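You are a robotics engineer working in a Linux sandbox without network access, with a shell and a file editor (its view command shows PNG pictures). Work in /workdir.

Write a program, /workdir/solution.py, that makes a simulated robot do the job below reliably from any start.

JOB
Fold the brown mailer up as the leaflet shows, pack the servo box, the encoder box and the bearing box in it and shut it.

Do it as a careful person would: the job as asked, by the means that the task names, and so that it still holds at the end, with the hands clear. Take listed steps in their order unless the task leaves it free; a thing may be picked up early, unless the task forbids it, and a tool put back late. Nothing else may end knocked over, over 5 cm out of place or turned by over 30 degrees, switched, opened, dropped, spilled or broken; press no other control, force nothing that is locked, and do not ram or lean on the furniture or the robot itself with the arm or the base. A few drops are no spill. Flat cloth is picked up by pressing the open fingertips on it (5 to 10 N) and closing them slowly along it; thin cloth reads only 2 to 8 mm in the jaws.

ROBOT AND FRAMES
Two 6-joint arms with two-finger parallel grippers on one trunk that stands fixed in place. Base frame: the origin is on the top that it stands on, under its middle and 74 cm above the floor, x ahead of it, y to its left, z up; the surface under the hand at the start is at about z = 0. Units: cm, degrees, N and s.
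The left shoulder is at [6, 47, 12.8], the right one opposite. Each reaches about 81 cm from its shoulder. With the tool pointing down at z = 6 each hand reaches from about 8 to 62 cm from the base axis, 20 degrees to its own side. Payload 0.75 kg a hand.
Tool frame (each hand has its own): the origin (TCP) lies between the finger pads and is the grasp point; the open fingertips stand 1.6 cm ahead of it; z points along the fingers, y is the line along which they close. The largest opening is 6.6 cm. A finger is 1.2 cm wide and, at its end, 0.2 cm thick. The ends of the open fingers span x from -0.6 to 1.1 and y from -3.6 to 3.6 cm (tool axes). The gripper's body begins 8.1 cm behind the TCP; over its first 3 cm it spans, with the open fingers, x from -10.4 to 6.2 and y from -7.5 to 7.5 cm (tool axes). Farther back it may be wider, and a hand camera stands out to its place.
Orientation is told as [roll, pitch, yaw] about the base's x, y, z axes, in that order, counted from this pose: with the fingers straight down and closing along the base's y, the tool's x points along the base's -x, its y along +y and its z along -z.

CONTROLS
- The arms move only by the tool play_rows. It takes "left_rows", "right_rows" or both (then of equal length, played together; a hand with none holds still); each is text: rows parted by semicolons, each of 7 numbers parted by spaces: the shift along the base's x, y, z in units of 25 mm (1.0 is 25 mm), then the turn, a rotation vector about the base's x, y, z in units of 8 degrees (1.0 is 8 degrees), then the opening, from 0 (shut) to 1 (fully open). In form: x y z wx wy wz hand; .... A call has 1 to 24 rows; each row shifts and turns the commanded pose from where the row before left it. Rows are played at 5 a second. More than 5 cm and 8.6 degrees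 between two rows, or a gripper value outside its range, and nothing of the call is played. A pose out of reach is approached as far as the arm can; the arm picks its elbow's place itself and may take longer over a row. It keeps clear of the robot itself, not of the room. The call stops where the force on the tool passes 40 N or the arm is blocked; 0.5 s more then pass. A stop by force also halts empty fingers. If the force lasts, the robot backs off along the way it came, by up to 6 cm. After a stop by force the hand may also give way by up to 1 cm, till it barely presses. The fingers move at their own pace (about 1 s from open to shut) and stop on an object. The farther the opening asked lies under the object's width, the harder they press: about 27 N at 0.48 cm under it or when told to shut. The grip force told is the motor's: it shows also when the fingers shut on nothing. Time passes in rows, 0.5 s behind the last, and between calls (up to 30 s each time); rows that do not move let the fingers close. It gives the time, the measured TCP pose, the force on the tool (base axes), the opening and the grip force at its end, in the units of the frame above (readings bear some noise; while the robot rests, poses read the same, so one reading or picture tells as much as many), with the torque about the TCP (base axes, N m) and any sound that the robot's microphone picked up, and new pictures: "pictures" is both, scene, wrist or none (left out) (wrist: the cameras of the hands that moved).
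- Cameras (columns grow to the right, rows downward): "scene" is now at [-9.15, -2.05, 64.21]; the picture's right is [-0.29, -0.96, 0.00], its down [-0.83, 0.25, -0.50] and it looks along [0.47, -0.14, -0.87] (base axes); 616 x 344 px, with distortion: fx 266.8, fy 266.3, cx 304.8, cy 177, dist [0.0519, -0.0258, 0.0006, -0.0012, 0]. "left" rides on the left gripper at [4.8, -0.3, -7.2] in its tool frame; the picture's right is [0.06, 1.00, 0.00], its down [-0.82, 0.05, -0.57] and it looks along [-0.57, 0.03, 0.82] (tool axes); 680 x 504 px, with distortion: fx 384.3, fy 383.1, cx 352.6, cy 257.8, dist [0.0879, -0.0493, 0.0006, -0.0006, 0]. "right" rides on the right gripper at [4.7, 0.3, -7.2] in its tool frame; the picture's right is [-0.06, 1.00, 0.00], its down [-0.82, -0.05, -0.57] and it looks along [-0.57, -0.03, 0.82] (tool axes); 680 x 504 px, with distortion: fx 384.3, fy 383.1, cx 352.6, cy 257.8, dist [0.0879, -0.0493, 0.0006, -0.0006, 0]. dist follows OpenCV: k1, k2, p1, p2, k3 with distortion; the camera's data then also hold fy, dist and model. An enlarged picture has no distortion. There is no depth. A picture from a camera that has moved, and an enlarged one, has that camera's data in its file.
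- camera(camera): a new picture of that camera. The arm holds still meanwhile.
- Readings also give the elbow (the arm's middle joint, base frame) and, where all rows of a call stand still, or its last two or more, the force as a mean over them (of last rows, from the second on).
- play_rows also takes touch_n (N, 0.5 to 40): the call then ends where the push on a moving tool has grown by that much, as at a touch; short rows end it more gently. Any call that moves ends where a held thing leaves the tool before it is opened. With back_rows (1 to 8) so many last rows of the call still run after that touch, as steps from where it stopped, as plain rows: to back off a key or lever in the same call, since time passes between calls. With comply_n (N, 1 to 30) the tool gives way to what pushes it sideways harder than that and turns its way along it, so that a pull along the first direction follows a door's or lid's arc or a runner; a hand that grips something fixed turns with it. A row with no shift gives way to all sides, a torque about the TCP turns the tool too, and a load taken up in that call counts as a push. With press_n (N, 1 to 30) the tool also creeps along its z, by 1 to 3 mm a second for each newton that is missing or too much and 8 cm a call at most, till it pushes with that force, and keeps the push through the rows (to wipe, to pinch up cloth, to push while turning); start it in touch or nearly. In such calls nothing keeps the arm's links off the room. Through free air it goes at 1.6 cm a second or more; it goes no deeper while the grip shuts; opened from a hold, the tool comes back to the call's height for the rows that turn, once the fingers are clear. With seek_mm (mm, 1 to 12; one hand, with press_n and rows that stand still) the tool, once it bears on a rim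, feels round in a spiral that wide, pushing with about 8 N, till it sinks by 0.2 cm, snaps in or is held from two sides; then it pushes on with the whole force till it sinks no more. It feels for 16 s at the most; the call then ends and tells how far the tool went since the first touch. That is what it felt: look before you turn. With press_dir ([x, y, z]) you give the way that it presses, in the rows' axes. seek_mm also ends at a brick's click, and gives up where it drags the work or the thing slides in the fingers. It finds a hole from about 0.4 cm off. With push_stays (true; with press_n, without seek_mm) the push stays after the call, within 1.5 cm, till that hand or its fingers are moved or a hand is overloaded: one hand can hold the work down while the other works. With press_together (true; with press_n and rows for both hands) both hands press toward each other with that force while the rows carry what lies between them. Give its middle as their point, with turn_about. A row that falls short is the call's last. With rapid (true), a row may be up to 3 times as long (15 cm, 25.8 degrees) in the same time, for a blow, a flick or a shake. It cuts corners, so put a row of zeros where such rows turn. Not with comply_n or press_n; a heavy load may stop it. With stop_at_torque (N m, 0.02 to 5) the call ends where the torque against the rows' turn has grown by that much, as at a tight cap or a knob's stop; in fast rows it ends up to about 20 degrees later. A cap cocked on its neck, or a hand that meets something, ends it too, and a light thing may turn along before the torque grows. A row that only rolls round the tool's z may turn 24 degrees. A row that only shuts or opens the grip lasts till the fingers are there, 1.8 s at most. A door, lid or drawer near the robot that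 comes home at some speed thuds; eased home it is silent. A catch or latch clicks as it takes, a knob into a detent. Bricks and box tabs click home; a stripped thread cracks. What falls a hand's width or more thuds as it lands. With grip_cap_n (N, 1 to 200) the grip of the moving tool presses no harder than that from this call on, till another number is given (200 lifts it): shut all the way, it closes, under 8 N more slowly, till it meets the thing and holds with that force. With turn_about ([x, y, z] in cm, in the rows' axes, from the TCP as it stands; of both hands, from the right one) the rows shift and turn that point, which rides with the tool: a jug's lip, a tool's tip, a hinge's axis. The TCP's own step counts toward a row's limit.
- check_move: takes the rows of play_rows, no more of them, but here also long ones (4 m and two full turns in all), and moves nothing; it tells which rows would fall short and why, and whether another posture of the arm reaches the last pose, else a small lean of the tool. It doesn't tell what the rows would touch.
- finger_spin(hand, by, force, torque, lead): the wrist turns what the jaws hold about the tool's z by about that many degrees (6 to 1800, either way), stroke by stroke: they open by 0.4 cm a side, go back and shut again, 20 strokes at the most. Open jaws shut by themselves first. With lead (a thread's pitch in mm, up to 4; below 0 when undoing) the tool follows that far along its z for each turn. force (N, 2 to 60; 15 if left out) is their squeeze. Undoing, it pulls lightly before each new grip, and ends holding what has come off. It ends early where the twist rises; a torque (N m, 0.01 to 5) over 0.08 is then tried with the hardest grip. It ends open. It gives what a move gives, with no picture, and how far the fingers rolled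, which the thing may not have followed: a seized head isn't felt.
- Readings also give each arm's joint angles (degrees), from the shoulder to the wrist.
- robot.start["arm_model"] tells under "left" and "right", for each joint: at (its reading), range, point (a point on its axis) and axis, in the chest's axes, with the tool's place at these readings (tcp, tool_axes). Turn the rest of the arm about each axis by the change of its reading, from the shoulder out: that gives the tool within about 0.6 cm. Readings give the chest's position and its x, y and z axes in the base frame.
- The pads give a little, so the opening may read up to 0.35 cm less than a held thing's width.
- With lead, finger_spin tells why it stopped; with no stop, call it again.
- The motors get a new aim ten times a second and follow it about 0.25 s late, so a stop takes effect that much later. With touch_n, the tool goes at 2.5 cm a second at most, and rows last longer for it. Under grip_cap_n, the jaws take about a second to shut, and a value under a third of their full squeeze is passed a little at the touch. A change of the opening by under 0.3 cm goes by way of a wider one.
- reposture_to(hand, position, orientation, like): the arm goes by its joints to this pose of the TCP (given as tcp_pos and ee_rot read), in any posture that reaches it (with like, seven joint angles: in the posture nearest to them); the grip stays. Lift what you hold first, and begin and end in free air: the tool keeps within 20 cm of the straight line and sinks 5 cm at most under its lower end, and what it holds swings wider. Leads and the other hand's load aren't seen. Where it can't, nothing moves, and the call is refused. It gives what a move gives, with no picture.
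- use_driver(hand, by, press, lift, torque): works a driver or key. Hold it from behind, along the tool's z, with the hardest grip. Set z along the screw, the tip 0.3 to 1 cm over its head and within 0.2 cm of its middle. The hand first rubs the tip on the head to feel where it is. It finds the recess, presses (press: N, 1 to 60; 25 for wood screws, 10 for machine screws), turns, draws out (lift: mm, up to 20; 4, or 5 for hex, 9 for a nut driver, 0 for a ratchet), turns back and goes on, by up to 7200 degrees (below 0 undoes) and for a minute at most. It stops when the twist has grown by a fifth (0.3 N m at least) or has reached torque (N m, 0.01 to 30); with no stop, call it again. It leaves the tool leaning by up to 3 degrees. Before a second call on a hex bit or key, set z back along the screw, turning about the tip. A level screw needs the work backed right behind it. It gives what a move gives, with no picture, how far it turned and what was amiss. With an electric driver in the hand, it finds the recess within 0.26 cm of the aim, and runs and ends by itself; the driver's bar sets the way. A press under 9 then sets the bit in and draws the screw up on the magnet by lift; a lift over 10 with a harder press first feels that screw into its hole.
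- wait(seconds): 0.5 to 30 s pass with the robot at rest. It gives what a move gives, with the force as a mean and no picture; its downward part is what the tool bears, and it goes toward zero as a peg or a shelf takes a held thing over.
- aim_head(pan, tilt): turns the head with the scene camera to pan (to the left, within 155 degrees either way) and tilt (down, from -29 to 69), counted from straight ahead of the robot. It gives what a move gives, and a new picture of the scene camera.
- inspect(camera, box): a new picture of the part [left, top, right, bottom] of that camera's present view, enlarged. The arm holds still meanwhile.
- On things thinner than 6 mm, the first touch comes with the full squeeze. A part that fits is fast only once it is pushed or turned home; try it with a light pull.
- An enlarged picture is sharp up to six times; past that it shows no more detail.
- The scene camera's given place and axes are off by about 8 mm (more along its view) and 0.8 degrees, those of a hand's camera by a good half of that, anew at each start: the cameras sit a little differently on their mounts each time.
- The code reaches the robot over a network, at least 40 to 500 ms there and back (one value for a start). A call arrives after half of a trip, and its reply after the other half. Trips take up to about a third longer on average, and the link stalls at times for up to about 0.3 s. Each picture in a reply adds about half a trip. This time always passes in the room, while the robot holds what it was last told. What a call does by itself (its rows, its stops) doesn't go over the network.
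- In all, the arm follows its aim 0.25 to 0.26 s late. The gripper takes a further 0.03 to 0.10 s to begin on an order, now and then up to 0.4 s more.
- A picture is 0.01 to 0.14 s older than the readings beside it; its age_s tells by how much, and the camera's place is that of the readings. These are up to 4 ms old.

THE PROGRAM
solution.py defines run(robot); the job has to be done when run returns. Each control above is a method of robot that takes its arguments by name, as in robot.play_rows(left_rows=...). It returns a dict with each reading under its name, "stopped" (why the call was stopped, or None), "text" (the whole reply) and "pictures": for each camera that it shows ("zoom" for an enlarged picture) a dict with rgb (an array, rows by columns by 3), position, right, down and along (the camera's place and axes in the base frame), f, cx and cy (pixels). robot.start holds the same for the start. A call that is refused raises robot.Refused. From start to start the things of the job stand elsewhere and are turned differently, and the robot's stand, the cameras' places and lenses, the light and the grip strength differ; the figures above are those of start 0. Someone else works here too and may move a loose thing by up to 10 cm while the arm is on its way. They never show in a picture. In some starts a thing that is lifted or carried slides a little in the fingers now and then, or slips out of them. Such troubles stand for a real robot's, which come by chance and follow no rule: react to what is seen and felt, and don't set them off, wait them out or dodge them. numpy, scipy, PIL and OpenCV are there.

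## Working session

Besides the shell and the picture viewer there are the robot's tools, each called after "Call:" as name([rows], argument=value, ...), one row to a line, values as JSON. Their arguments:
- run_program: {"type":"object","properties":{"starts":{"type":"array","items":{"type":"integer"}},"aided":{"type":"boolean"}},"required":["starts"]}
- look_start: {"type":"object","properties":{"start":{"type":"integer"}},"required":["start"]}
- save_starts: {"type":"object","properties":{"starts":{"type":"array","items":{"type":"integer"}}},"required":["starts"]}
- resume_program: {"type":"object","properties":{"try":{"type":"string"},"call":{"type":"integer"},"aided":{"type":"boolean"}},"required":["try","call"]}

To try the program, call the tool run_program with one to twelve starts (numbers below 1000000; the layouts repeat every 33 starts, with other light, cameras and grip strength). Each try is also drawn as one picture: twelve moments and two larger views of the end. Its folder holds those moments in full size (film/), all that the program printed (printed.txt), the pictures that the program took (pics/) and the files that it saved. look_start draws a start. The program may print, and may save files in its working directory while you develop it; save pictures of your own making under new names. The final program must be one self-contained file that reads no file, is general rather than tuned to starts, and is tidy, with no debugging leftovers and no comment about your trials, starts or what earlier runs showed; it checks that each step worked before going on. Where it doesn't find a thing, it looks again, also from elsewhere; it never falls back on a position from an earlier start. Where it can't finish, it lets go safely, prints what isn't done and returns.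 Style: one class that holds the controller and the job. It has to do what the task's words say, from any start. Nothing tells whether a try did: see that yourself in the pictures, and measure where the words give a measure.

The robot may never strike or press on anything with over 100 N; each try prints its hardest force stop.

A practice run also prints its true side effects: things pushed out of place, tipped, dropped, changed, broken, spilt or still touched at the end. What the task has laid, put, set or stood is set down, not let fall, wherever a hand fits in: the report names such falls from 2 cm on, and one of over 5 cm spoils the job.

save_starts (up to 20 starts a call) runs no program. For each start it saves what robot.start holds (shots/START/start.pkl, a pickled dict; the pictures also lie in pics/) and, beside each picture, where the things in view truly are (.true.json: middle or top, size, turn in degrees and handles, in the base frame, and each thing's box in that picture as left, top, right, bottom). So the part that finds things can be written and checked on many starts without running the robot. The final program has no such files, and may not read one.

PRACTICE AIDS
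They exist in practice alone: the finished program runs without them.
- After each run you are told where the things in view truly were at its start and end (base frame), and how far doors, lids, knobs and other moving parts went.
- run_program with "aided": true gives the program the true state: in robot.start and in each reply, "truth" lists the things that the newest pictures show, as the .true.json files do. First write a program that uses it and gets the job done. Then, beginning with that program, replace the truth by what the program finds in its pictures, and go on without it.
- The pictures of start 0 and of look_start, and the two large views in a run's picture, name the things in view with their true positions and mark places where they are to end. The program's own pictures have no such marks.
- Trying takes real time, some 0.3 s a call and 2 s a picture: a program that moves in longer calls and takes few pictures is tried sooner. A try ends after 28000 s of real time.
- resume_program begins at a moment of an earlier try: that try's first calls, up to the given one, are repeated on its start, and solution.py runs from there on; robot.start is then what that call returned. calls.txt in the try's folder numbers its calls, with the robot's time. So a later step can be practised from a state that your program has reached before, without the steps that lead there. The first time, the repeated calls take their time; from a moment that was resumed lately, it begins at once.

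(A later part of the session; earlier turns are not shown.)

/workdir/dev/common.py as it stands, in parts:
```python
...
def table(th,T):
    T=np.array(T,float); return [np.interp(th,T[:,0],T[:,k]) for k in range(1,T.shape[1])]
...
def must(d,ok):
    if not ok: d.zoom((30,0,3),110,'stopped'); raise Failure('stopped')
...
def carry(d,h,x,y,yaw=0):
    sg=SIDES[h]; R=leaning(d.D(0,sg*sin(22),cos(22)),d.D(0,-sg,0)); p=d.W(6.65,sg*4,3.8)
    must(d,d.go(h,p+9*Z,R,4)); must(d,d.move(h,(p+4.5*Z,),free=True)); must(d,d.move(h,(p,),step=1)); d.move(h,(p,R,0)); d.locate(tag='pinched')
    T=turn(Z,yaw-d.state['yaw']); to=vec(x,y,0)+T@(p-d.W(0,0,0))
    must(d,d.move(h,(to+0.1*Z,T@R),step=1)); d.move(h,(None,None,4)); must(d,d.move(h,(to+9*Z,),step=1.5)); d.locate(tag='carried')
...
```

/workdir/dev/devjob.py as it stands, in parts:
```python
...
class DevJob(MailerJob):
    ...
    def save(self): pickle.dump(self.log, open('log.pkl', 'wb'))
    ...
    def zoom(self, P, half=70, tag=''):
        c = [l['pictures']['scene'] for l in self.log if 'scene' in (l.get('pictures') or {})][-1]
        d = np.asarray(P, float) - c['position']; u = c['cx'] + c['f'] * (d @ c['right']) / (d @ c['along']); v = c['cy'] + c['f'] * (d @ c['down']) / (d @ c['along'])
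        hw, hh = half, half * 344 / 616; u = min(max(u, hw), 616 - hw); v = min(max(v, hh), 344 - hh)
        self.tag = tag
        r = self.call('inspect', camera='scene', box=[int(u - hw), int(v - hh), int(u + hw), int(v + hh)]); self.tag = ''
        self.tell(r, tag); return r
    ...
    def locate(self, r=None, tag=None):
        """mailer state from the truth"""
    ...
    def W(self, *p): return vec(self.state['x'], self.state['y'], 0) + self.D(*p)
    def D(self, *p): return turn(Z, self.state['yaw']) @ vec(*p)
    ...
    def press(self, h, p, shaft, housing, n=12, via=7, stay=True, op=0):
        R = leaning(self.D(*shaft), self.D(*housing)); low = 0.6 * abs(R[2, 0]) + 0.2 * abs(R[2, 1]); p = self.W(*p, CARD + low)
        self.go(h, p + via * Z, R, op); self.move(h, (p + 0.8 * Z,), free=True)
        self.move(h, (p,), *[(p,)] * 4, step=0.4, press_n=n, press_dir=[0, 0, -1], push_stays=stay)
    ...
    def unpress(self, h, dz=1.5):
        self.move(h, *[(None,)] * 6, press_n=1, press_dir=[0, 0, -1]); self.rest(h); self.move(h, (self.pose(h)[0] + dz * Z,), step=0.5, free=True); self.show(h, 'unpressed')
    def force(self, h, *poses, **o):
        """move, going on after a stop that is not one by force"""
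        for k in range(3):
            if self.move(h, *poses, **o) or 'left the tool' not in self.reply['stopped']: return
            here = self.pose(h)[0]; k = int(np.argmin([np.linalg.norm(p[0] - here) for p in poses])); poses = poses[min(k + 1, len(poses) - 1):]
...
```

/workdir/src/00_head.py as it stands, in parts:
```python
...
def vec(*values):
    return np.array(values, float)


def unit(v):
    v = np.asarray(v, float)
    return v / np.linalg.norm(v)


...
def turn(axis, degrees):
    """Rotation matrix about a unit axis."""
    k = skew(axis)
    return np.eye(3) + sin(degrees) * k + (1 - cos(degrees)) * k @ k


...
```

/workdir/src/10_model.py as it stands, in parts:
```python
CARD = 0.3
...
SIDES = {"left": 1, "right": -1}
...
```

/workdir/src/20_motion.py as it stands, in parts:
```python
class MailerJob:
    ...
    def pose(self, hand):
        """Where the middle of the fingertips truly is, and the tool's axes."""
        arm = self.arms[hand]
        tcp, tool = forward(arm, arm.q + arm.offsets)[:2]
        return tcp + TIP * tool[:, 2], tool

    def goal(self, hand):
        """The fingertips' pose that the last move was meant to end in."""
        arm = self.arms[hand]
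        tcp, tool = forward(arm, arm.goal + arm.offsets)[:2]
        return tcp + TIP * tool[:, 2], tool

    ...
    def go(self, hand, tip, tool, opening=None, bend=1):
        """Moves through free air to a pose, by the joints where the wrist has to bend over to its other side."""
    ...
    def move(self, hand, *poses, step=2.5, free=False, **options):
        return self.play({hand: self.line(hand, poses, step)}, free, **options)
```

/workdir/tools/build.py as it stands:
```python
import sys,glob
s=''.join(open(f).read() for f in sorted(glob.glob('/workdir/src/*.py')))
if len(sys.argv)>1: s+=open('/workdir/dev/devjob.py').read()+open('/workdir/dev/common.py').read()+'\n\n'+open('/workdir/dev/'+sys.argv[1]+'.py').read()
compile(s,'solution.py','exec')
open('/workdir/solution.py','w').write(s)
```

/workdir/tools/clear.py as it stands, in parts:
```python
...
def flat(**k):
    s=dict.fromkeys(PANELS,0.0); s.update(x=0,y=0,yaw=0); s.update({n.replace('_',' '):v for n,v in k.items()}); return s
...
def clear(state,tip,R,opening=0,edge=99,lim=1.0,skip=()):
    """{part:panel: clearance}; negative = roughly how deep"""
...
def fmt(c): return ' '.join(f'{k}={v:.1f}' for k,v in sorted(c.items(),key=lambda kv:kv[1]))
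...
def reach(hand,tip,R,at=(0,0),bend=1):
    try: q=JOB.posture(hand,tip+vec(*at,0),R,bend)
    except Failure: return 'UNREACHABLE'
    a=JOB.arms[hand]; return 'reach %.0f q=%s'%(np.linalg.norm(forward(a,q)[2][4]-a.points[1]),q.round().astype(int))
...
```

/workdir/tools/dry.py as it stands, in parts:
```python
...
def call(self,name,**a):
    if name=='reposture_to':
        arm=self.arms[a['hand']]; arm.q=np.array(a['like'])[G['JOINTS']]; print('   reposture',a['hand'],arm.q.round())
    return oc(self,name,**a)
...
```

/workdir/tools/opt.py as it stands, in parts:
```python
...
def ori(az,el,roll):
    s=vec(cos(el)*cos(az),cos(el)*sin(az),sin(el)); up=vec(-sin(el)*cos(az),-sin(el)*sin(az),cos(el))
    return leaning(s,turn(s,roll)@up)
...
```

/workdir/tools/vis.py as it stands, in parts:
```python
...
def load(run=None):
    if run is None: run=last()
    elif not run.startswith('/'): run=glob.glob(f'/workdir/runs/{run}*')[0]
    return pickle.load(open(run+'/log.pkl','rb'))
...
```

```bash
cd /workdir; cat > dev/e30.py <<'EOF'
def fine(d,tag):
    r=d.locate(); s=d.state; h='left'
    print(tag,'outer %.1f top %.1f inner %.1f sum %.1f'%(s[h+' outer'],s[h+' top'],s[h+' inner'],s[h+' outer']+s[h+' top']+s[h+' inner']),'ears',s[h+' front ear'],s[h+' back ear'],'tip',(d.pose(h)[0]-d.W(0,0,0))@turn(Z,s['yaw']),'op',d.arms[h].opening,'F',d.reply[h+'_force'],d.reply[h+'_grip_force'])
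def run(robot):
    d = DevJob(robot,('046',330)); h='left'
    try:
        fine(d,'start'); t=d.goal(h)[0]
        for dz in (.4,.8,1.3):
            d.force(h,(t-dz*Z,),step=.3); fine(d,'down %.1f'%dz)
        d.force(h,(t-.5*Z,),step=.3); fine(d,'back')
        for op in (.6,1.0,1.4,4):
            d.force(h,(None,None,op)); fine(d,'op %.1f'%op)
    finally: d.save()
EOF
python3 tools/build.py e30
```

```text
(no output)
```

Call:
resume_program(try="046_start1", call=330, aided=true)

```text
start 1: the program ran to its end; ended at 666 s after 17 calls; force stops 0; side effects: spares is still touched; picture: runs/047_start1/film.png
truly, at the start (base frame, cm): brown mailer middle [19.6, -4.1, 0.2], turned 90.0 degrees; servo box middle [28.1, -50.8, 0.9], turned 49.0 degrees; brown mailer inside top [19.2, -4.2, 0.3], turned 90.0 degrees; encoder box middle [31.8, 18.3, 0.8], turned 112.0 degrees; bearing box middle [1.8, 20.1, 0.8], turned 39.0 degrees; brown mailer right front ear middle [29.6, 9.4, 0.2], turned to -0.0 degrees (shut 90.0, open 0.0); brown mailer right outer wall middle [19.4, 10.4, 0.2], turned to -0.0 degrees (shut 90.0, open 0.0); brown mailer front wall middle [29.8, -4.1, 0.2], turned to 0.0 degrees (shut 90.0, open 0.0); brown mailer right wall top middle [19.4, 14.3, 0.2], turned to 0.0 degrees (shut 90.0, open 0.0); brown mailer left front ear middle [29.8, -17.6, 0.2], turned to -0.0 degrees (shut 90.0, open 0.0); brown mailer right inner wall middle [19.4, 18.3, 0.2], turned to 0.0 degrees (shut 90.0, open 0.0); brown mailer left inner wall middle [19.7, -26.6, 0.2], turned to 0.0 degrees (shut 90.0, open 0.0); brown mailer left wall top middle [19.7, -22.6, 0.2], turned to 0.0 degrees (shut 90.0, open 0.0); brown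 mailer left outer wall middle [19.7, -18.6, 0.2], turned to 0.0 degrees (shut 90.0, open 0.0); brown mailer right back ear middle [9.3, 9.3, 0.2], turned to 0.0 degrees (shut 90.0, open 0.0); brown mailer back wall middle [9.2, -4.2, 0.2], turned to -0.0 degrees (shut 90.0, open 0.0)
truly, at the end (base frame, cm): brown mailer middle [35.5, 0.9, 0.2], turned 88.0 degrees; servo box middle [28.1, -50.8, 0.9], turned 49.0 degrees; brown mailer inside top [35.1, 0.9, 0.3], turned 88.0 degrees; encoder box middle [-1.6, 29.2, 0.8], turned 80.0 degrees; bearing box middle [1.8, 20.1, 0.8], turned 39.0 degrees; brown mailer right outer wall middle [36.0, 11.7, 3.8], turned to 89.7 degrees (shut 90.0, open 0.0); brown mailer right front ear middle [39.6, 11.2, 3.7], turned to 89.6 degrees (shut 90.0, open 0.0); brown mailer right back ear middle [32.1, 11.5, 3.8], turned to 89.6 degrees (shut 90.0, open 0.0); brown mailer front wall middle [42.2, 0.6, 3.8], turned to 89.4 degrees (shut 90.0, open 0.0); brown mailer left inner wall middle [35.1, -9.3, 3.9], turned to 92.2 degrees (shut 90.0, open 0.0); brown mailer left outer wall middle [35.1, -10.0, 3.8], turned to 89.6 degrees (shut 90.0, open 0.0); brown mailer back wall middle [28.7, 1.1, 3.8], turned to 86.6 degrees (shut 90.0, open 0.0); brown mailer right lid wing middle [28.5, 13.6, 14.0], turned to -0.5 degrees (shut 90.0, open 0.0); brown mailer lid middle [28.0, 1.2, 13.9], turned to -0.1 degrees (shut 90.0, open 0.0); brown mailer left lid wing middle [27.6, -11.3, 14.0], turned to 0.5 degrees (shut 90.0, open 0.0); brown mailer tuck flap middle [27.5, 1.2, 23.7], turned to -0.2 degrees (shut 90.0, open 0.0)
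truly, parts that move: brown mailer right front ear turns from 90 (shut) to 0 (open) degrees: -0 at the start, -0 to 93.6 on the way, 89.6 at the end; brown mailer right outer wall turns from 90 (shut) to 0 (open) degrees: -0 at the start, -0 to 90.4 on the way, 89.7 at the end; brown mailer front wall turns from 90 (shut) to 0 (open) degrees: 0 at the start, 0 to 89.4 on the way, 89.4 at the end; brown mailer right wall top turns from 90 (shut) to 0 (open) degrees: 0 at the start, 0 to 99.3 on the way, 77.6 at the end; brown mailer left front ear turns from 90 (shut) to 0 (open) degrees: -0 at the start, -0 to -0 on the way, -0 at the end; brown mailer right inner wall turns from 90 (shut) to 0 (open) degrees: 0 at the start, 0 to 110 on the way, 101.7 at the end; brown mailer left inner wall turns from 90 (shut) to 0 (open) degrees: 0 at the start, 0 to 92.2 on the way, 92.2 at the end; brown mailer left wall top turns from 90 (shut) to 0 (open) degrees: 0 at the start, 0 to 87.3 on the way, 87.3 at the end
start outer 90.0 top 70.0 inner 110.0 sum 270.0 ears 89.6 89.6 tip [ 1.05 10.62  1.98] op 0.83 F [-0.3, 3.8, -7.9] 20.2
down 0.4 outer 90.3 top 70.2 inner 109.9 sum 270.4 ears 89.9 89.9 tip [ 1.04 10.61  1.96] op 0.85 F [6.8, -4.2, 18.7] 19.8
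down 0.8 outer 90.3 top 70.9 inner 109.1 sum 270.3 ears 89.9 89.9 tip [ 1.04 10.61  1.95] op 0.85 F [4.4, -0.4, 22.0] 20.1
down 1.3 outer 90.3 top 71.6 inner 108.5 sum 270.4 ears 89.9 89.9 tip [ 1.05 10.6   1.94] op 0.86 F [-3.4, 8.7, 23.4] 20.9
back outer 90.0 top 72.6 inner 107.5 sum 270.1 ears 89.6 89.6 tip [ 1.07 10.63  1.96] op 0.85 F [-1.3, 5.8, -9.4] 20.1
op 0.6 outer 90.0 top 72.7 inner 107.5 sum 270.2 ears 89.6 89.6 tip [ 1.06 10.62  1.95] op 0.85 F [-8.5, 14.9, 5.5] 20.5
op 1.0 outer 89.8 top 77.1 inner 102.2 sum 269.1 ears 89.6 89.6 tip [ 1.08 10.62  1.95] op 1.05 F [2.1, -1.1, 0.9] 0.3
op 1.4 outer 89.7 top 77.4 inner 101.9 sum 269.0 ears 89.6 89.6 tip [ 1.07 10.51  1.94] op 1.35 F [1.7, -1.5, 1.4] 0.0
op 4.0 outer 89.7 top 77.6 inner 101.7 sum 269.0 ears 89.6 89.6 tip [ 1.06 10.51  1.94] op 3.93 F [2.6, -0.9, 0.8] 0.1
```

```bash
cd /workdir; python3 - <<'EOF'
import pickle
L=pickle.load(open('runs/046_start1/log.pkl','rb'))
for k in list(range(306,351)):
    l=L[k]
    if 'right_force' in l: print(k,l['call'][:6],l['right_force'],l['right_tcp_pos'],'|',l['left_force'],l['left_tcp_pos'],[x for x in l if 'push' in x or 'stay' in x])
EOF
```

```text
306 play_r [1.9, 0.5, 5.4] [35.96, -3.3, 4.08] | [6.1, -4.9, -2.8] [38.8, 17.81, 13.53] []
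307 play_r [1.5, 3.5, 5.2] [36.07, -3.46, 2.95] | [5.2, -3.6, -2.3] [38.8, 17.81, 13.54] []
308 play_r [-2.5, -2.4, 6.5] [36.21, -3.35, 2.42] | [5.0, -5.0, -1.3] [38.79, 17.82, 13.56] []
309 play_r [9.3, 10.8, 5.5] [36.38, -3.08, 2.44] | [5.0, -3.8, -1.4] [38.8, 17.83, 13.6] []
310 play_r [-2.6, -4.7, 22.1] [36.64, -2.68, 2.36] | [5.7, -3.8, -2.3] [38.8, 17.83, 13.61] []
312 play_r [-0.5, -1.5, 24.5] [36.66, -2.65, 2.36] | [-23.7, 2.3, 2.2] [47.18, 28.16, 8.75] []
313 play_r [0.3, -2.0, 23.7] [36.66, -2.64, 2.36] | [6.3, -0.7, 4.0] [46.56, 27.77, -2.04] []
314 play_r [-0.7, -2.8, 22.7] [36.67, -2.63, 2.36] | [19.0, -3.4, -10.2] [43.3, 25.46, 0.95] []
316 play_r [-0.8, -2.4, 22.2] [36.61, -2.57, 2.39] | [-11.8, 7.8, 4.0] [37.87, 15.36, 10.71] []
318 play_r [-0.7, -2.1, 22.2] [36.61, -2.57, 2.39] | [-13.0, 7.7, 3.9] [37.15, 13.51, 13.05] []
320 play_r [-2.1, -5.1, 24.6] [36.61, -2.56, 2.39] | [-2.7, 5.4, -5.8] [37.11, 10.86, 9.94] []
322 play_r [-3.1, -5.2, 23.8] [36.62, -2.55, 2.39] | [-8.6, 12.9, 1.8] [36.76, 9.43, 7.48] []
324 play_r [-2.6, -4.8, 22.6] [36.63, -2.54, 2.39] | [1.5, -4.3, 10.0] [36.85, 9.78, 6.23] []
326 play_r [-3.2, -6.0, 22.7] [36.63, -2.54, 2.39] | [2.5, -4.9, 7.7] [36.79, 9.66, 3.45] []
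328 play_r [-1.4, -1.9, 24.0] [36.67, -2.53, 2.39] | [13.7, -16.3, -4.5] [36.88, 11.15, 3.75] []
329 play_r [0.0, -1.8, 24.3] [36.67, -2.53, 2.39] | [-0.3, 3.8, -7.9] [36.88, 11.16, 3.75] []
331 play_r [-0.9, -3.4, 24.5] [36.67, -2.52, 2.39] | [-8.5, 10.8, -3.2] [36.75, 11.02, 3.92] []
332 play_r [-1.2, -3.1, 24.6] [36.68, -2.52, 2.39] | [-0.5, 1.9, -9.2] [36.63, 11.05, 11.9] []
334 play_r [-0.7, -2.7, 23.4] [36.68, -2.51, 2.39] | [-6.3, 6.2, 1.1] [36.85, 10.89, 10.39] []
335 play_r [-1.8, -2.7, 24.5] [36.68, -2.51, 2.39] | [0.7, 0.1, 4.8] [36.92, 10.99, 9.93] []
336 play_r [-1.5, -3.3, 24.4] [36.69, -2.5, 2.39] | [14.1, -15.8, 2.1] [36.81, 10.93, 9.74] []
338 play_r [-0.9, -2.9, 22.8] [36.69, -2.5, 2.38] | [0.7, -2.2, 12.4] [36.9, 10.64, 9.13] []
340 play_r [-1.4, -3.7, 23.7] [36.7, -2.5, 2.38] | [10.4, -15.1, 6.7] [36.94, 10.73, 9.26] []
341 play_r [-1.6, -3.5, 24.1] [36.7, -2.49, 2.39] | [-1.1, 0.0, -9.6] [36.94, 11.16, 10.69] []
343 play_r [-2.2, -4.1, 22.9] [36.71, -2.49, 2.39] | [12.4, -12.2, 0.3] [37.25, 20.92, 14.63] []
344 play_r [-1.6, -4.3, 23.1] [36.68, -2.48, 2.39] | [12.2, -6.3, -3.2] [26.55, 22.48, 14.09] []
345 play_r [-2.7, -2.1, 22.2] [36.69, -2.46, 2.37] | [-8.6, 9.3, 0.5] [26.25, 19.93, 12.13] []
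346 play_r [-2.8, -2.9, 22.7] [36.69, -2.46, 2.37] | [-8.3, 11.3, 1.1] [26.04, 15.76, 12.05] []
347 play_r [0.5, -4.1, 21.8] [37.36, -2.52, 2.41] | [-17.8, 13.5, 2.9] [32.38, 13.01, 12.54] []
349 play_r [0.7, -3.0, 0.7] [38.42, -3.13, 2.46] | [10.5, -2.9, 1.4] [33.39, 12.15, 12.27] []
```

```bash
cd /workdir
cat > /tmp/w2.py <<'EOF'
exec(open('/workdir/tools/opt.py').read())
def box(**k):
    s=flat(front=90,back=90)
    for sd in SIDES: s.update({f'{sd} front ear':90,f'{sd} back ear':90,f'{sd} outer':90,f'{sd} top':90,f'{sd} inner':90})
    s.update({n.replace('_',' '):v for n,v in k.items()}); return s
KEYS=((-25,-2.5,5,6.6),(0,2.6,5,6.6),(30,4.8,4.2,6.6),(60,5.6,2.2,6.6),(90,5,-.4,6.4),(120,4.3,-2.6,5),(150,2.6,-4,3.1))
for at in ((27,-10),(27,-5),(30,-8)):
 for el in (20,30):
  for roll in (0,180):
    print(at,el,roll)
    for ph,x,y,op in KEYS:
        R=ori(np.interp(ph,(0,90),(105,90)),el,roll); c=R[:,1]*np.sign(R[0,1]); tip=vec(-6.65+x,9.67+y,13)-op/2*c
        st=box(left_wing=max(0,ph)); 
        if ph in(-25,90,150): print('   ',ph,reach('left',tip,R,at),fmt(clear(st,tip,R,op,lim=1.5)))
EOF
python3 /tmp/w2.py
```

```text
(27, -10) 20 0
    -25 reach 25 q=[  82   -3  142 -167   30  171] 
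    90 reach 33 q=[  60    9  126  125   35 -142] tip+:Lwing=-0.8 fin+:Lwing=0.3 tip-:lid=1.2 tip-:Lwing=1.4 fin-:lid=1.4
    150 reach 35 q=[  64   13  120  127   32 -141] tip+:Lwing=-0.0 tip-:lid=0.3 fin-:lid=0.5 fin+:Lwing=0.6 fin-:Lwing=0.7
(27, -10) 20 180
    -25 reach 25 q=[  82   -3  142 -167   30   -9] 
    90 reach 33 q=[ 60   9 126 125  35  38] tip-:Lwing=-0.8 fin-:Lwing=0.3 tip+:lid=1.2 tip+:Lwing=1.4 fin+:lid=1.4
    150 reach 35 q=[ 64  13 120 127  32  38] tip-:Lwing=-0.0 tip+:lid=0.3 fin+:lid=0.5 fin-:Lwing=0.6 fin+:Lwing=0.7
(27, -10) 30 0
    -25 reach 28 q=[  81   -6  137 -152   12  155] 
    90 reach 35 q=[  61    7  121   98   25 -114] tip+:Lwing=-0.9 fin+:Lwing=0.0 tip-:lid=1.2 fin-:lid=1.4 tip-:Lwing=1.4
    150 reach 38 q=[  65   11  114   97   22 -111] tip+:Lwing=-0.0 tip-:lid=0.3 fin-:lid=0.5 fin+:Lwing=0.5 fin-:Lwing=0.7 house:tuck=1.1
(27, -10) 30 180
    -25 reach 28 q=[  81   -6  137 -152   12  -24] 
    90 reach 35 q=[ 61   7 121  98  25  65] tip-:Lwing=-0.9 fin-:Lwing=0.0 tip+:lid=1.2 fin+:lid=1.4 tip+:Lwing=1.4
    150 reach 38 q=[ 65  11 114  97  22  69] tip-:Lwing=-0.0 tip+:lid=0.3 fin+:lid=0.5 fin-:Lwing=0.5 fin+:Lwing=0.7
(27, -5) 20 0
    -25 reach 20 q=[  80  -12  152 -171   30  174] 
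    90 reach 29 q=[  54    3  135  121   40 -142] tip+:Lwing=-0.8 fin+:Lwing=0.3 tip-:lid=1.2 tip-:Lwing=1.4 fin-:lid=1.4
    150 reach 31 q=[  59    7  129  126   36 -143] tip+:Lwing=-0.0 tip-:lid=0.3 fin-:lid=0.5 fin+:Lwing=0.6 fin-:Lwing=0.7
(27, -5) 20 180
    -25 reach 20 q=[  80  -12  152 -171   30   -6] 
    90 reach 29 q=[ 54   3 135 121  40  38] tip-:Lwing=-0.8 fin-:Lwing=0.3 tip+:lid=1.2 tip+:Lwing=1.4 fin+:lid=1.4
    150 reach 31 q=[ 59   7 129 126  36  37] tip-:Lwing=-0.0 tip+:lid=0.3 fin+:lid=0.5 fin-:Lwing=0.6 fin+:Lwing=0.7
(27, -5) 30 0
    -25 reach 23 q=[  79  -15  146 -161   11  163] 
    90 reach 31 q=[  56    0  130   98   29 -118] tip+:Lwing=-0.9 fin+:Lwing=0.0 tip-:lid=1.2 fin-:lid=1.4 tip-:Lwing=1.4
    150 reach 33 q=[  61    4  124  100   25 -117] tip+:Lwing=-0.0 tip-:lid=0.3 fin-:lid=0.5 fin+:Lwing=0.5 fin-:Lwing=0.7 house:tuck=1.1
(27, -5) 30 180
    -25 reach 23 q=[  79  -15  146 -161   11  -17] 
    90 reach 31 q=[ 56   0 130  98  29  62] tip-:Lwing=-0.9 fin-:Lwing=0.0 tip+:lid=1.2 fin+:lid=1.4 tip+:Lwing=1.4
    150 reach 33 q=[ 61   4 124 100  25  63] tip-:Lwing=-0.0 tip+:lid=0.3 fin+:lid=0.5 fin-:Lwing=0.5 fin+:Lwing=0.7
(30, -8) 20 0
    -25 UNREACHABLE 
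    90 reach 33 q=[  53    9  126  117   39 -138] tip+:Lwing=-0.8 fin+:Lwing=0.3 tip-:lid=1.2 tip-:Lwing=1.4 fin-:lid=1.4
    150 reach 35 q=[  58   13  120  120   35 -137] tip+:Lwing=-0.0 tip-:lid=0.3 fin-:lid=0.5 fin+:Lwing=0.6 fin-:Lwing=0.7
(30, -8) 20 180
    -25 UNREACHABLE 
    90 reach 33 q=[ 53   9 126 117  39  42] tip-:Lwing=-0.8 fin-:Lwing=0.3 tip+:lid=1.2 tip+:Lwing=1.4 fin+:lid=1.4
    150 reach 35 q=[ 58  13 120 120  35  42] tip-:Lwing=-0.0 tip+:lid=0.3 fin+:lid=0.5 fin-:Lwing=0.6 fin+:Lwing=0.7
(30, -8) 30 0
    -25 reach 27 q=[  74   -9  139  173   11 -174] 
    90 reach 35 q=[  55    6  121   93   30 -113] tip+:Lwing=-0.9 fin+:Lwing=0.0 tip-:lid=1.2 fin-:lid=1.4 tip-:Lwing=1.4
    150 reach 37 q=[  59   11  115   93   27 -110] tip+:Lwing=-0.0 tip-:lid=0.3 fin-:lid=0.5 fin+:Lwing=0.5 fin-:Lwing=0.7 house:tuck=1.1
(30, -8) 30 180
    -25 reach 26 q=[ 74  -9 139 173  11   6] 
    90 reach 35 q=[ 55   6 121  94  30  66] tip-:Lwing=-0.9 fin-:Lwing=0.0 tip+:lid=1.2 fin+:lid=1.4 tip+:Lwing=1.4
    150 reach 37 q=[ 59  11 115  93  27  70] tip-:Lwing=-0.0 tip+:lid=0.3 fin+:lid=0.5 fin-:Lwing=0.5 fin+:Lwing=0.7
```

```bash
cd /workdir; cat >> dev/common.py <<'EOF'
def fine(d,tag,h,*names):
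    d.locate(); s=d.state
    print(' #%d'%(len(d.log)-1),tag,' '.join('%s=%.1f'%(n,s[n]) for n in names),'at %.1f %.1f %.0f'%(s['x'],s['y'],s['yaw']),'tip',(d.pose(h)[0]-d.W(0,0,0))@turn(Z,s['yaw']),'op',d.arms[h].opening,'F',np.round(d.reply[h+'_force']))
def pressN(d,h,p,R,n=20,via=7,back=1.2,bias=(0,0,0)):
    low=0.6*abs(R[2,0])+0.2*abs(R[2,1]); p=d.W(p[0],p[1],(p[2] if len(p)>2 else CARD)+low)
    must(d,d.go(h,p+via*Z,R,0)); must(d,d.move(h,(p+1.5*Z,),free=True)); must(d,d.move(h,(p+0.6*Z,),step=.5,free=True))
    t=d.goal(h)[0]; r=unit((t-d.arms[h].points[1])*vec(1,1,0)); last=0
    for k,m in ((6,4),(0.7*n,3),(n,4)):
        must(d,d.move(h,*[(t+(d.D(*bias)-r*back)*(last+(k-last)*(i+1)/m)/n,) for i in range(m)],press_n=k,press_dir=[0,0,-1],push_stays=k==n)); last=k
        print('   press',k,d.pose(h)[0]-t,d.reply[h+'_force'])
WK=((-25,-2.5,5,6.6),(0,2.6,5,6.6),(30,4.8,4.2,6.6),(60,5.6,2.2,6.6),(90,5,-.4,6.4),(120,4.3,-2.6,5),(150,2.6,-4,3.1))
def wing(d,h,hold=20,u=5.5):
    sg=SIDES[h]; T=turn(Z,d.state['yaw']); O=d.W(0,0,0); dd=SimpleNamespace(state=dict(d.state))
    def at(ph):
        x,y,op=table(ph,WK); R=ori(dd,h,np.interp(ph,(0,90),(100,90)),20,180); c=R[:,1]*np.sign(R[:,1]@T[:,0])
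        return O+T@vec(-6.65+x,sg*(9.67+y),7.5+u)-op/2*c,R,op
    p,R,_=at(-25); out=d.D(0,sg,0); names=(f'{h} wing','lid','back')
    must(d,d.go(h,p+6*out+2*Z,R,6.6)); must(d,d.move(h,(p+3*out,),free=True)); must(d,d.move(h,(p,),step=1))
    for a,b in ((-25,0),(0,30),(30,60),(60,90),(90,120),(120,150)):
        d.force(h,*[at(x) for x in np.linspace(a,b,4)[1:]],step=1); fine(d,str(b),h,*names)
    d.zoom((22,sg*6,14),90,'wing'); d.tag='wrist'; d.call('camera',camera=h); d.tag=''
    d.call('wait',seconds=hold); fine(d,'held',h,*names)
    d.force(h,*[at(a) for a in range(140,69,-10)],step=1); must(d,d.move(h,(d.goal(h)[0]+4*out,),(d.goal(h)[0]+8*out+3*Z,),free=True)); d.locate(tag='free')
EOF
cat > dev/e31.py <<'EOF'
def run(robot):
    d = DevJob(robot,('047',347)); h='left'; o='right'; sg=1
    try:
        d.locate(); d.move(h,(d.W(1.5,10.5,7),),(d.W(2.5,10.5,10),),free=True)
        d.unpress(o); d.move(o,(d.goal(o)[0]+vec(1,0,10),),(d.goal(o)[0]+vec(5,-2,11),),free=True); fine(d,'clear',h,'left outer','left top','left inner')
        R=ori(d,h,60,82,150); pressN(d,h,(2,10.35,7.75),R,n=10,via=2.5,back=.6); fine(d,'pressed',h,'left outer','left top','left inner')
        d.unpress(h); fine(d,'free',h,'left outer','left top','left inner'); d.move(h,(d.goal(h)[0]+vec(1,3,4),),(d.goal(h)[0]+vec(1,14,6),),free=True)
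        carry(d,o,27,-4,-20)
        pressN(d,o,(2,-1),ori(d,o,60,80,150),via=12); d.locate(tag='held')
        wing(d,h)
    finally: d.save()
EOF
python3 tools/build.py e31; V=1 python3 tools/dry.py 047 347 | cut -c1-150
```

```text
    left [48. 26. 74.  1. 79. 45.] [38. 11. 12.] minz 5.1 reach 52
    right [51. 38. 72. 13. 66. 82.] [36. -3.  3.] minz 3.1 reach 52
    right [51. 37. 71. 13. 68. 82.] [36. -3.  5.] minz 3.6 reach 52
  WARN right reach 57 q5min 71 jump 4 [45. 37. 49. 13. 91. 80.] [41. -6. 16.]
    right [45. 37. 49. 13. 91. 80.] [41. -6. 16.] minz 6.6 reach 57
 #349 clear left outer=89.7 left top=77.6 left inner=101.7 at 35.5 0.9 -2 tip [ 2.5 10.5 10. ] op 4 F [ 3. -1.  1.]
    left [45. 24. 77.  9. 76. 70.] [38. 11. 12.] minz 11.8 reach 52
    left [45. 25. 79.  9. 75. 70.] [38. 11. 11.] minz 11.1 reach 50
    left [45. 25. 80.  9. 73. 70.] [38. 11. 10.] minz 10.2 reach 50
    left [45. 24. 81.  9. 73. 70.] [38. 11. 10.] minz 10.2 reach 50
   press 6 [-0.24  0.27 -0.  ] [2.6, -0.9, 0.8]
    left [45. 24. 81.  9. 73. 70.] [38. 11. 10.] minz 10.2 reach 50
   press 7.0 [-0.28  0.31 -0.  ] [2.6, -0.9, 0.8]
    left [45. 24. 81.  9. 73. 70.] [38. 12. 10.] minz 10.2 reach 50
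   press 10 [-0.4   0.45 -0.  ] [2.6, -0.9, 0.8]
 #350 pressed left outer=89.7 left top=77.6 left inner=101.7 at 35.5 0.9 -2 tip [ 1.59 10.78  8.44] op 0 F [ 3. -1.  1.]
    left [45. 24. 81.  9. 73. 70.] [38. 12. 10.] minz 10.2 reach 50
    left [45. 23. 80.  9. 75. 70.] [38. 12. 12.] minz 10.7 reach 50
 #351 free left outer=89.7 left top=77.6 left inner=101.7 at 35.5 0.9 -2 tip [ 1.59 10.78  9.94] op 0 F [ 3. -1.  1.]
    left [29.  6. 93.  9. 81. 55.] [39. 26. 18.] minz 13.1 reach 51
  WARN right reach 57 q5min 70 jump 6 [ 44.  31.  64.  19.  70. -47.] [42. -4. 15.]
    right [ 44.  31.  64.  19.  70. -47.] [42. -4. 15.] minz 14.9 reach 57
    right [ 44.  32.  70.  20.  62. -50.] [42. -4. 10.] minz 10.4 reach 53
    right [ 44.  35.  74.  21.  56. -52.] [42. -4.  6.] minz 5.9 reach 52
    right [ 44.  35.  74.  21.  56. -52.] [42. -4.  6.] minz 5.9 reach 52
    right [ 51.  13. 111.  15.  36. -27.] [ 32. -11.   6.] minz 5.7 reach 51
    right [ 51.  13. 111.  15.  36. -27.] [ 32. -11.   6.] minz 5.7 reach 39
    right [ 51.   5. 103.  12.  52. -23.] [ 32. -11.  15.] minz 7.2 reach 42
    right [ 57.  17.  84.  10.  72. 106.] [28. -6. 14.] minz 14.4 reach 49
    right [ 57.  24.  94.  11.  54. 103.] [29. -6.  4.] minz 3.9 reach 48
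    right [ 57.  25.  95.  12.  53. 103.] [29. -6.  3.] minz 3.0 reach 45
    right [ 57.  25.  96.  12.  53. 103.] [28. -6.  3.] minz 3.0 reach 45
   press 6 [-0.17 -0.32 -0.  ] [-0.8, -3.0, 22.8]
    right [ 57.  24.  97.  12.  52. 103.] [28. -7.  3.] minz 3.0 reach 45
   press 14.0 [-0.4  -0.74 -0.  ] [-0.8, -3.0, 22.8]
    right [ 57.  23.  98.  12.  52. 103.] [28. -7.  3.] minz 3.0 reach 44
   press 20 [-0.57 -1.05 -0.  ] [-0.8, -3.0, 22.8]
    left [ 22. -12. 146.  84.  67.  48.] [23. 21. 16.] minz 15.4 reach 45
    left [ 30.  -7. 147.  92.  62.  42.] [22. 18. 14.] minz 13.7 reach 23
    left [ 37.  -6. 146.  98.  57.  42.] [21. 15. 14.] minz 13.7 reach 23
    left [ 34.   2. 136.  94.  59.  45.] [25. 13. 14.] minz 13.7 reach 28
 #356 0 left wing=-0.5 lid=-0.1 back=86.6 at 27.0 -4.0 -20 tip [-7.3 14.1 13. ] op 6.6 F [ 3. -1.  1.]
    left [ 33.   7. 129.  90.  61.  47.] [27. 12. 14.] minz 13.7 reach 31
 #357 30 left wing=-0.5 lid=-0.1 back=86.6 at 27.0 -4.0 -20 tip [-5.13 13.49 13.  ] op 6.6 F [ 3. -1.  1.]
    left [ 36.  10. 124.  89.  62.  49.] [28. 10. 14.] minz 13.7 reach 34
 #358 60 left wing=-0.5 lid=-0.1 back=86.6 at 27.0 -4.0 -20 tip [-4.34 11.68 13.  ] op 6.6 F [ 3. -1.  1.]
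    left [ 39.  12. 121.  88.  62.  50.] [26.  8. 14.] minz 13.7 reach 35
 #359 90 left wing=-0.5 lid=-0.1 back=86.6 at 27.0 -4.0 -20 tip [-4.85  9.27 13.  ] op 6.4 F [ 3. -1.  1.]
    left [ 42.  13. 119.  90.  60.  51.] [26.  6. 14.] minz 13.8 reach 36
 #360 120 left wing=-0.5 lid=-0.1 back=86.6 at 27.0 -4.0 -20 tip [-4.85  7.07 13.  ] op 5.0 F [ 3. -1.  1.]
    left [ 45.  13. 119.  92.  58.  51.] [24.  5. 14.] minz 13.8 reach 36
 #361 150 left wing=-0.5 lid=-0.1 back=86.6 at 27.0 -4.0 -20 tip [-5.6   5.67 13.  ] op 3.1 F [ 3. -1.  1.]
 #365 held left wing=-0.5 lid=-0.1 back=86.6 at 27.0 -4.0 -20 tip [-5.6   5.67 13.  ] op 3.1 F [ 3. -1.  1.]
    left [ 37.  11. 123.  88.  62.  49.] [27.  9. 14.] minz 13.7 reach 36
    left [ 23.   5. 124.  78.  73.  53.] [30. 17. 17.] minz 13.7 reach 34
```

```bash
cd /workdir; sed -i 's/vec(5,-2,11)/vec(2,-5,11)/' dev/e31.py; python3 tools/build.py e31
```

```text
(no output)
```

Call:
resume_program(try="047_start1", call=347, aided=true)

```text
start 1: the program ran to its end; ended at 750 s after 55 calls; force stops 0; side effects: spares is still touched; spares left roll is still touched; picture: runs/048_start1/film.png
truly, at the start (base frame, cm): brown mailer middle [19.6, -4.1, 0.2], turned 90.0 degrees; servo box middle [28.1, -50.8, 0.9], turned 49.0 degrees; brown mailer inside top [19.2, -4.2, 0.3], turned 90.0 degrees; encoder box middle [31.8, 18.3, 0.8], turned 112.0 degrees; bearing box middle [1.8, 20.1, 0.8], turned 39.0 degrees; brown mailer right front ear middle [29.6, 9.4, 0.2], turned to -0.0 degrees (shut 90.0, open 0.0); brown mailer right outer wall middle [19.4, 10.4, 0.2], turned to -0.0 degrees (shut 90.0, open 0.0); brown mailer front wall middle [29.8, -4.1, 0.2], turned to 0.0 degrees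 (shut 90.0, open 0.0); brown mailer right wall top middle [19.4, 14.3, 0.2], turned to 0.0 degrees (shut 90.0, open 0.0); brown mailer left front ear middle [29.8, -17.6, 0.2], turned to -0.0 degrees (shut 90.0, open 0.0); brown mailer right inner wall middle [19.4, 18.3, 0.2], turned to 0.0 degrees (shut 90.0, open 0.0); brown mailer left inner wall middle [19.7, -26.6, 0.2], turned to 0.0 degrees (shut 90.0, open 0.0); brown mailer left wall top middle [19.7, -22.6, 0.2], turned to 0.0 degrees (shut 90.0, open 0.0); brown mailer left outer wall middle [19.7, -18.6, 0.2], turned to 0.0 degrees (shut 90.0, open 0.0); brown mailer right back ear middle [9.3, 9.3, 0.2], turned to 0.0 degrees (shut 90.0, open 0.0); brown mailer back wall middle [9.2, -4.2, 0.2], turned to -0.0 degrees (shut 90.0, open 0.0)
truly, at the end (base frame, cm): brown mailer middle [27.1, -4.0, 0.2], turned 70.0 degrees; servo box middle [28.1, -50.8, 0.9], turned 49.0 degrees; brown mailer inside top [26.7, -3.8, 0.3], turned 70.0 degrees; encoder box middle [-1.6, 29.2, 0.8], turned 80.0 degrees; bearing box middle [1.8, 20.1, 0.8], turned 39.0 degrees; brown mailer front wall middle [33.4, -6.3, 3.8], turned to 89.4 degrees (shut 90.0, open 0.0); brown mailer back wall middle [20.9, -1.7, 3.8], turned to 90.9 degrees (shut 90.0, open 0.0); brown mailer left inner wall middle [23.6, -13.5, 3.9], turned to 92.2 degrees (shut 90.0, open 0.0); brown mailer left outer wall middle [23.3, -14.2, 3.8], turned to 89.6 degrees (shut 90.0, open 0.0); brown mailer left wall top middle [23.4, -13.9, 7.5], turned to 87.3 degrees (shut 90.0, open 0.0); brown mailer right lid wing middle [26.9, 6.5, 14.0], turned to 88.6 degrees (shut 90.0, open 0.0); brown mailer right inner wall middle [30.6, 5.5, 4.0],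 turned to 98.6 degrees (shut 90.0, open 0.0); brown mailer right outer wall middle [30.9, 6.2, 3.8], turned to 89.7 degrees (shut 90.0, open 0.0); brown mailer right wall top middle [30.8, 5.9, 7.5], turned to 80.8 degrees (shut 90.0, open 0.0); brown mailer right back ear middle [27.4, 7.1, 3.6], turned to 89.6 degrees (shut 90.0, open 0.0); brown mailer lid middle [20.9, -1.7, 13.9], turned to -1.4 degrees (shut 90.0, open 0.0)
truly, parts that move: brown mailer right front ear turns from 90 (shut) to 0 (open) degrees: -0 at the start, -0 to -0 on the way, -0 at the end; brown mailer right outer wall turns from 90 (shut) to 0 (open) degrees: -0 at the start, -0 to 90.3 on the way, 89.7 at the end; brown mailer front wall turns from 90 (shut) to 0 (open) degrees: 0 at the start, 0 to 89.4 on the way, 89.4 at the end; brown mailer right wall top turns from 90 (shut) to 0 (open) degrees: 0 at the start, 0 to 80.8 on the way, 80.8 at the end; brown mailer left front ear turns from 90 (shut) to 0 (open) degrees: -0 at the start, -0 to -0 on the way, -0 at the end; brown mailer right inner wall turns from 90 (shut) to 0 (open) degrees: 0 at the start, 0 to 110 on the way, 98.6 at the end; brown mailer left inner wall turns from 90 (shut) to 0 (open) degrees: 0 at the start, 0 to 92.2 on the way, 92.2 at the end; brown mailer left wall top turns from 90 (shut) to 0 (open) degrees: 0 at the start, 0 to 87.3 on the way, 87.3 at the end
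unpressed r goal [36.27 -2.55  1.86] err [-0.36 -0.84 -1.41] rot 2.5 F [-3. -2. -8.] op 0.01
 #353 clear left outer=89.7 left top=77.8 left inner=101.5 at 35.2 0.2 -3 tip [ 2.47 11.28 10.07] op 3.96 F [-4.  4. -4.]
   press 6 [-0.23  0.2  -0.8 ] [16.5, -15.0, 1.8]
  SOUND 358 heard click, click
   press 7.0 [-0.18  0.18 -0.83] [14.2, -14.9, 7.7]
   press 10 [-0.17  0.13 -0.85] [9.8, -12.6, 15.5]
 #360 pressed left outer=89.9 left top=80.6 left inner=98.8 at 35.2 0.1 -3 tip [ 1.82 10.57  7.59] op 0.0 F [ 10. -13.  16.]
unpressed l goal [37.57 10.61  9.09] err [-0.09  0.52 -1.06] rot 1.7 F [-7.  7. -7.] op 0.0
 #363 free left outer=89.7 left top=80.6 left inner=98.7 at 35.2 0.2 -2 tip [ 1.89 11.    8.03] op 0.0 F [-7.  7. -7.]
  #369 pinched Linner=99 Louter=90 Lwalltop=81 Rinner=92 Router=90 back=87 front=89 ([35.2, 0.2, 0.2], 88.0, 0)
  #373 carried Linner=99 Louter=90 Lwalltop=81 Rinner=92 Router=90 Rwalltop=87 back=87 front=89 ([27.1, -4.1, 0.2], 70.0, 0)
   press 6 [-0.06 -0.31 -0.58] [8.4, 11.7, -1.1]
   press 14.0 [-0.03 -0.24 -0.61] [5.5, 6.6, 13.8]
   press 20 [-0.01 -0.23 -0.64] [1.7, 0.3, 24.4]
  #380 held Linner=99 Louter=90 Lwalltop=81 Rinner=92 Router=90 Rwalltop=87 back=87 front=89 ([27.1, -4.0, 0.2], 70.0, 0)
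 #385 0 left wing=19.1 lid=7.9 back=91.1 at 27.1 -4.0 -20 tip [-7.7  14.01 12.69] op 6.56 F [-16.   7.   1.]
 #387 30 left wing=44.5 lid=7.9 back=91.1 at 27.1 -4.0 -20 tip [-5.61 13.46 12.77] op 6.56 F [-15.   6.   1.]
 #389 60 left wing=70.6 lid=5.5 back=91.1 at 27.1 -4.0 -20 tip [-4.49 11.77 12.8 ] op 6.62 F [-12.  10.   2.]
 #391 90 left wing=99.2 lid=1.5 back=91.0 at 27.1 -4.0 -20 tip [-4.81  9.48 12.88] op 6.63 F [-10.  10.   2.]
 #393 120 left wing=125.8 lid=-0.0 back=91.0 at 27.1 -4.0 -20 tip [-4.79  7.28 12.83] op 5.0 F [-9. 14.  3.]
 #395 150 left wing=148.0 lid=-1.5 back=91.0 at 27.1 -4.0 -20 tip [-5.39  5.92 13.1 ] op 3.08 F [14. -9. -6.]
  #396 wing Linner=99 Llidwing=148 Louter=90 Lwalltop=81 Rinner=92 Router=90 Rwalltop=87 back=91 front=89 lid=-2 ([27.1, -4.0, 0.2], 70.0, 0)
 #399 held left wing=148.1 lid=-3.0 back=90.9 at 27.1 -4.0 -20 tip [-5.61  5.89 13.27] op 3.08 F [ 4. -3. -5.]
  #402 free Lbackear=90 Linner=99 Llidwing=89 Louter=90 Lwalltop=81 Rinner=92 Router=90 Rwalltop=87 back=91 front=89 lid=-1 ([27.1, -4.0, 0.2], 70.0, 0)
```

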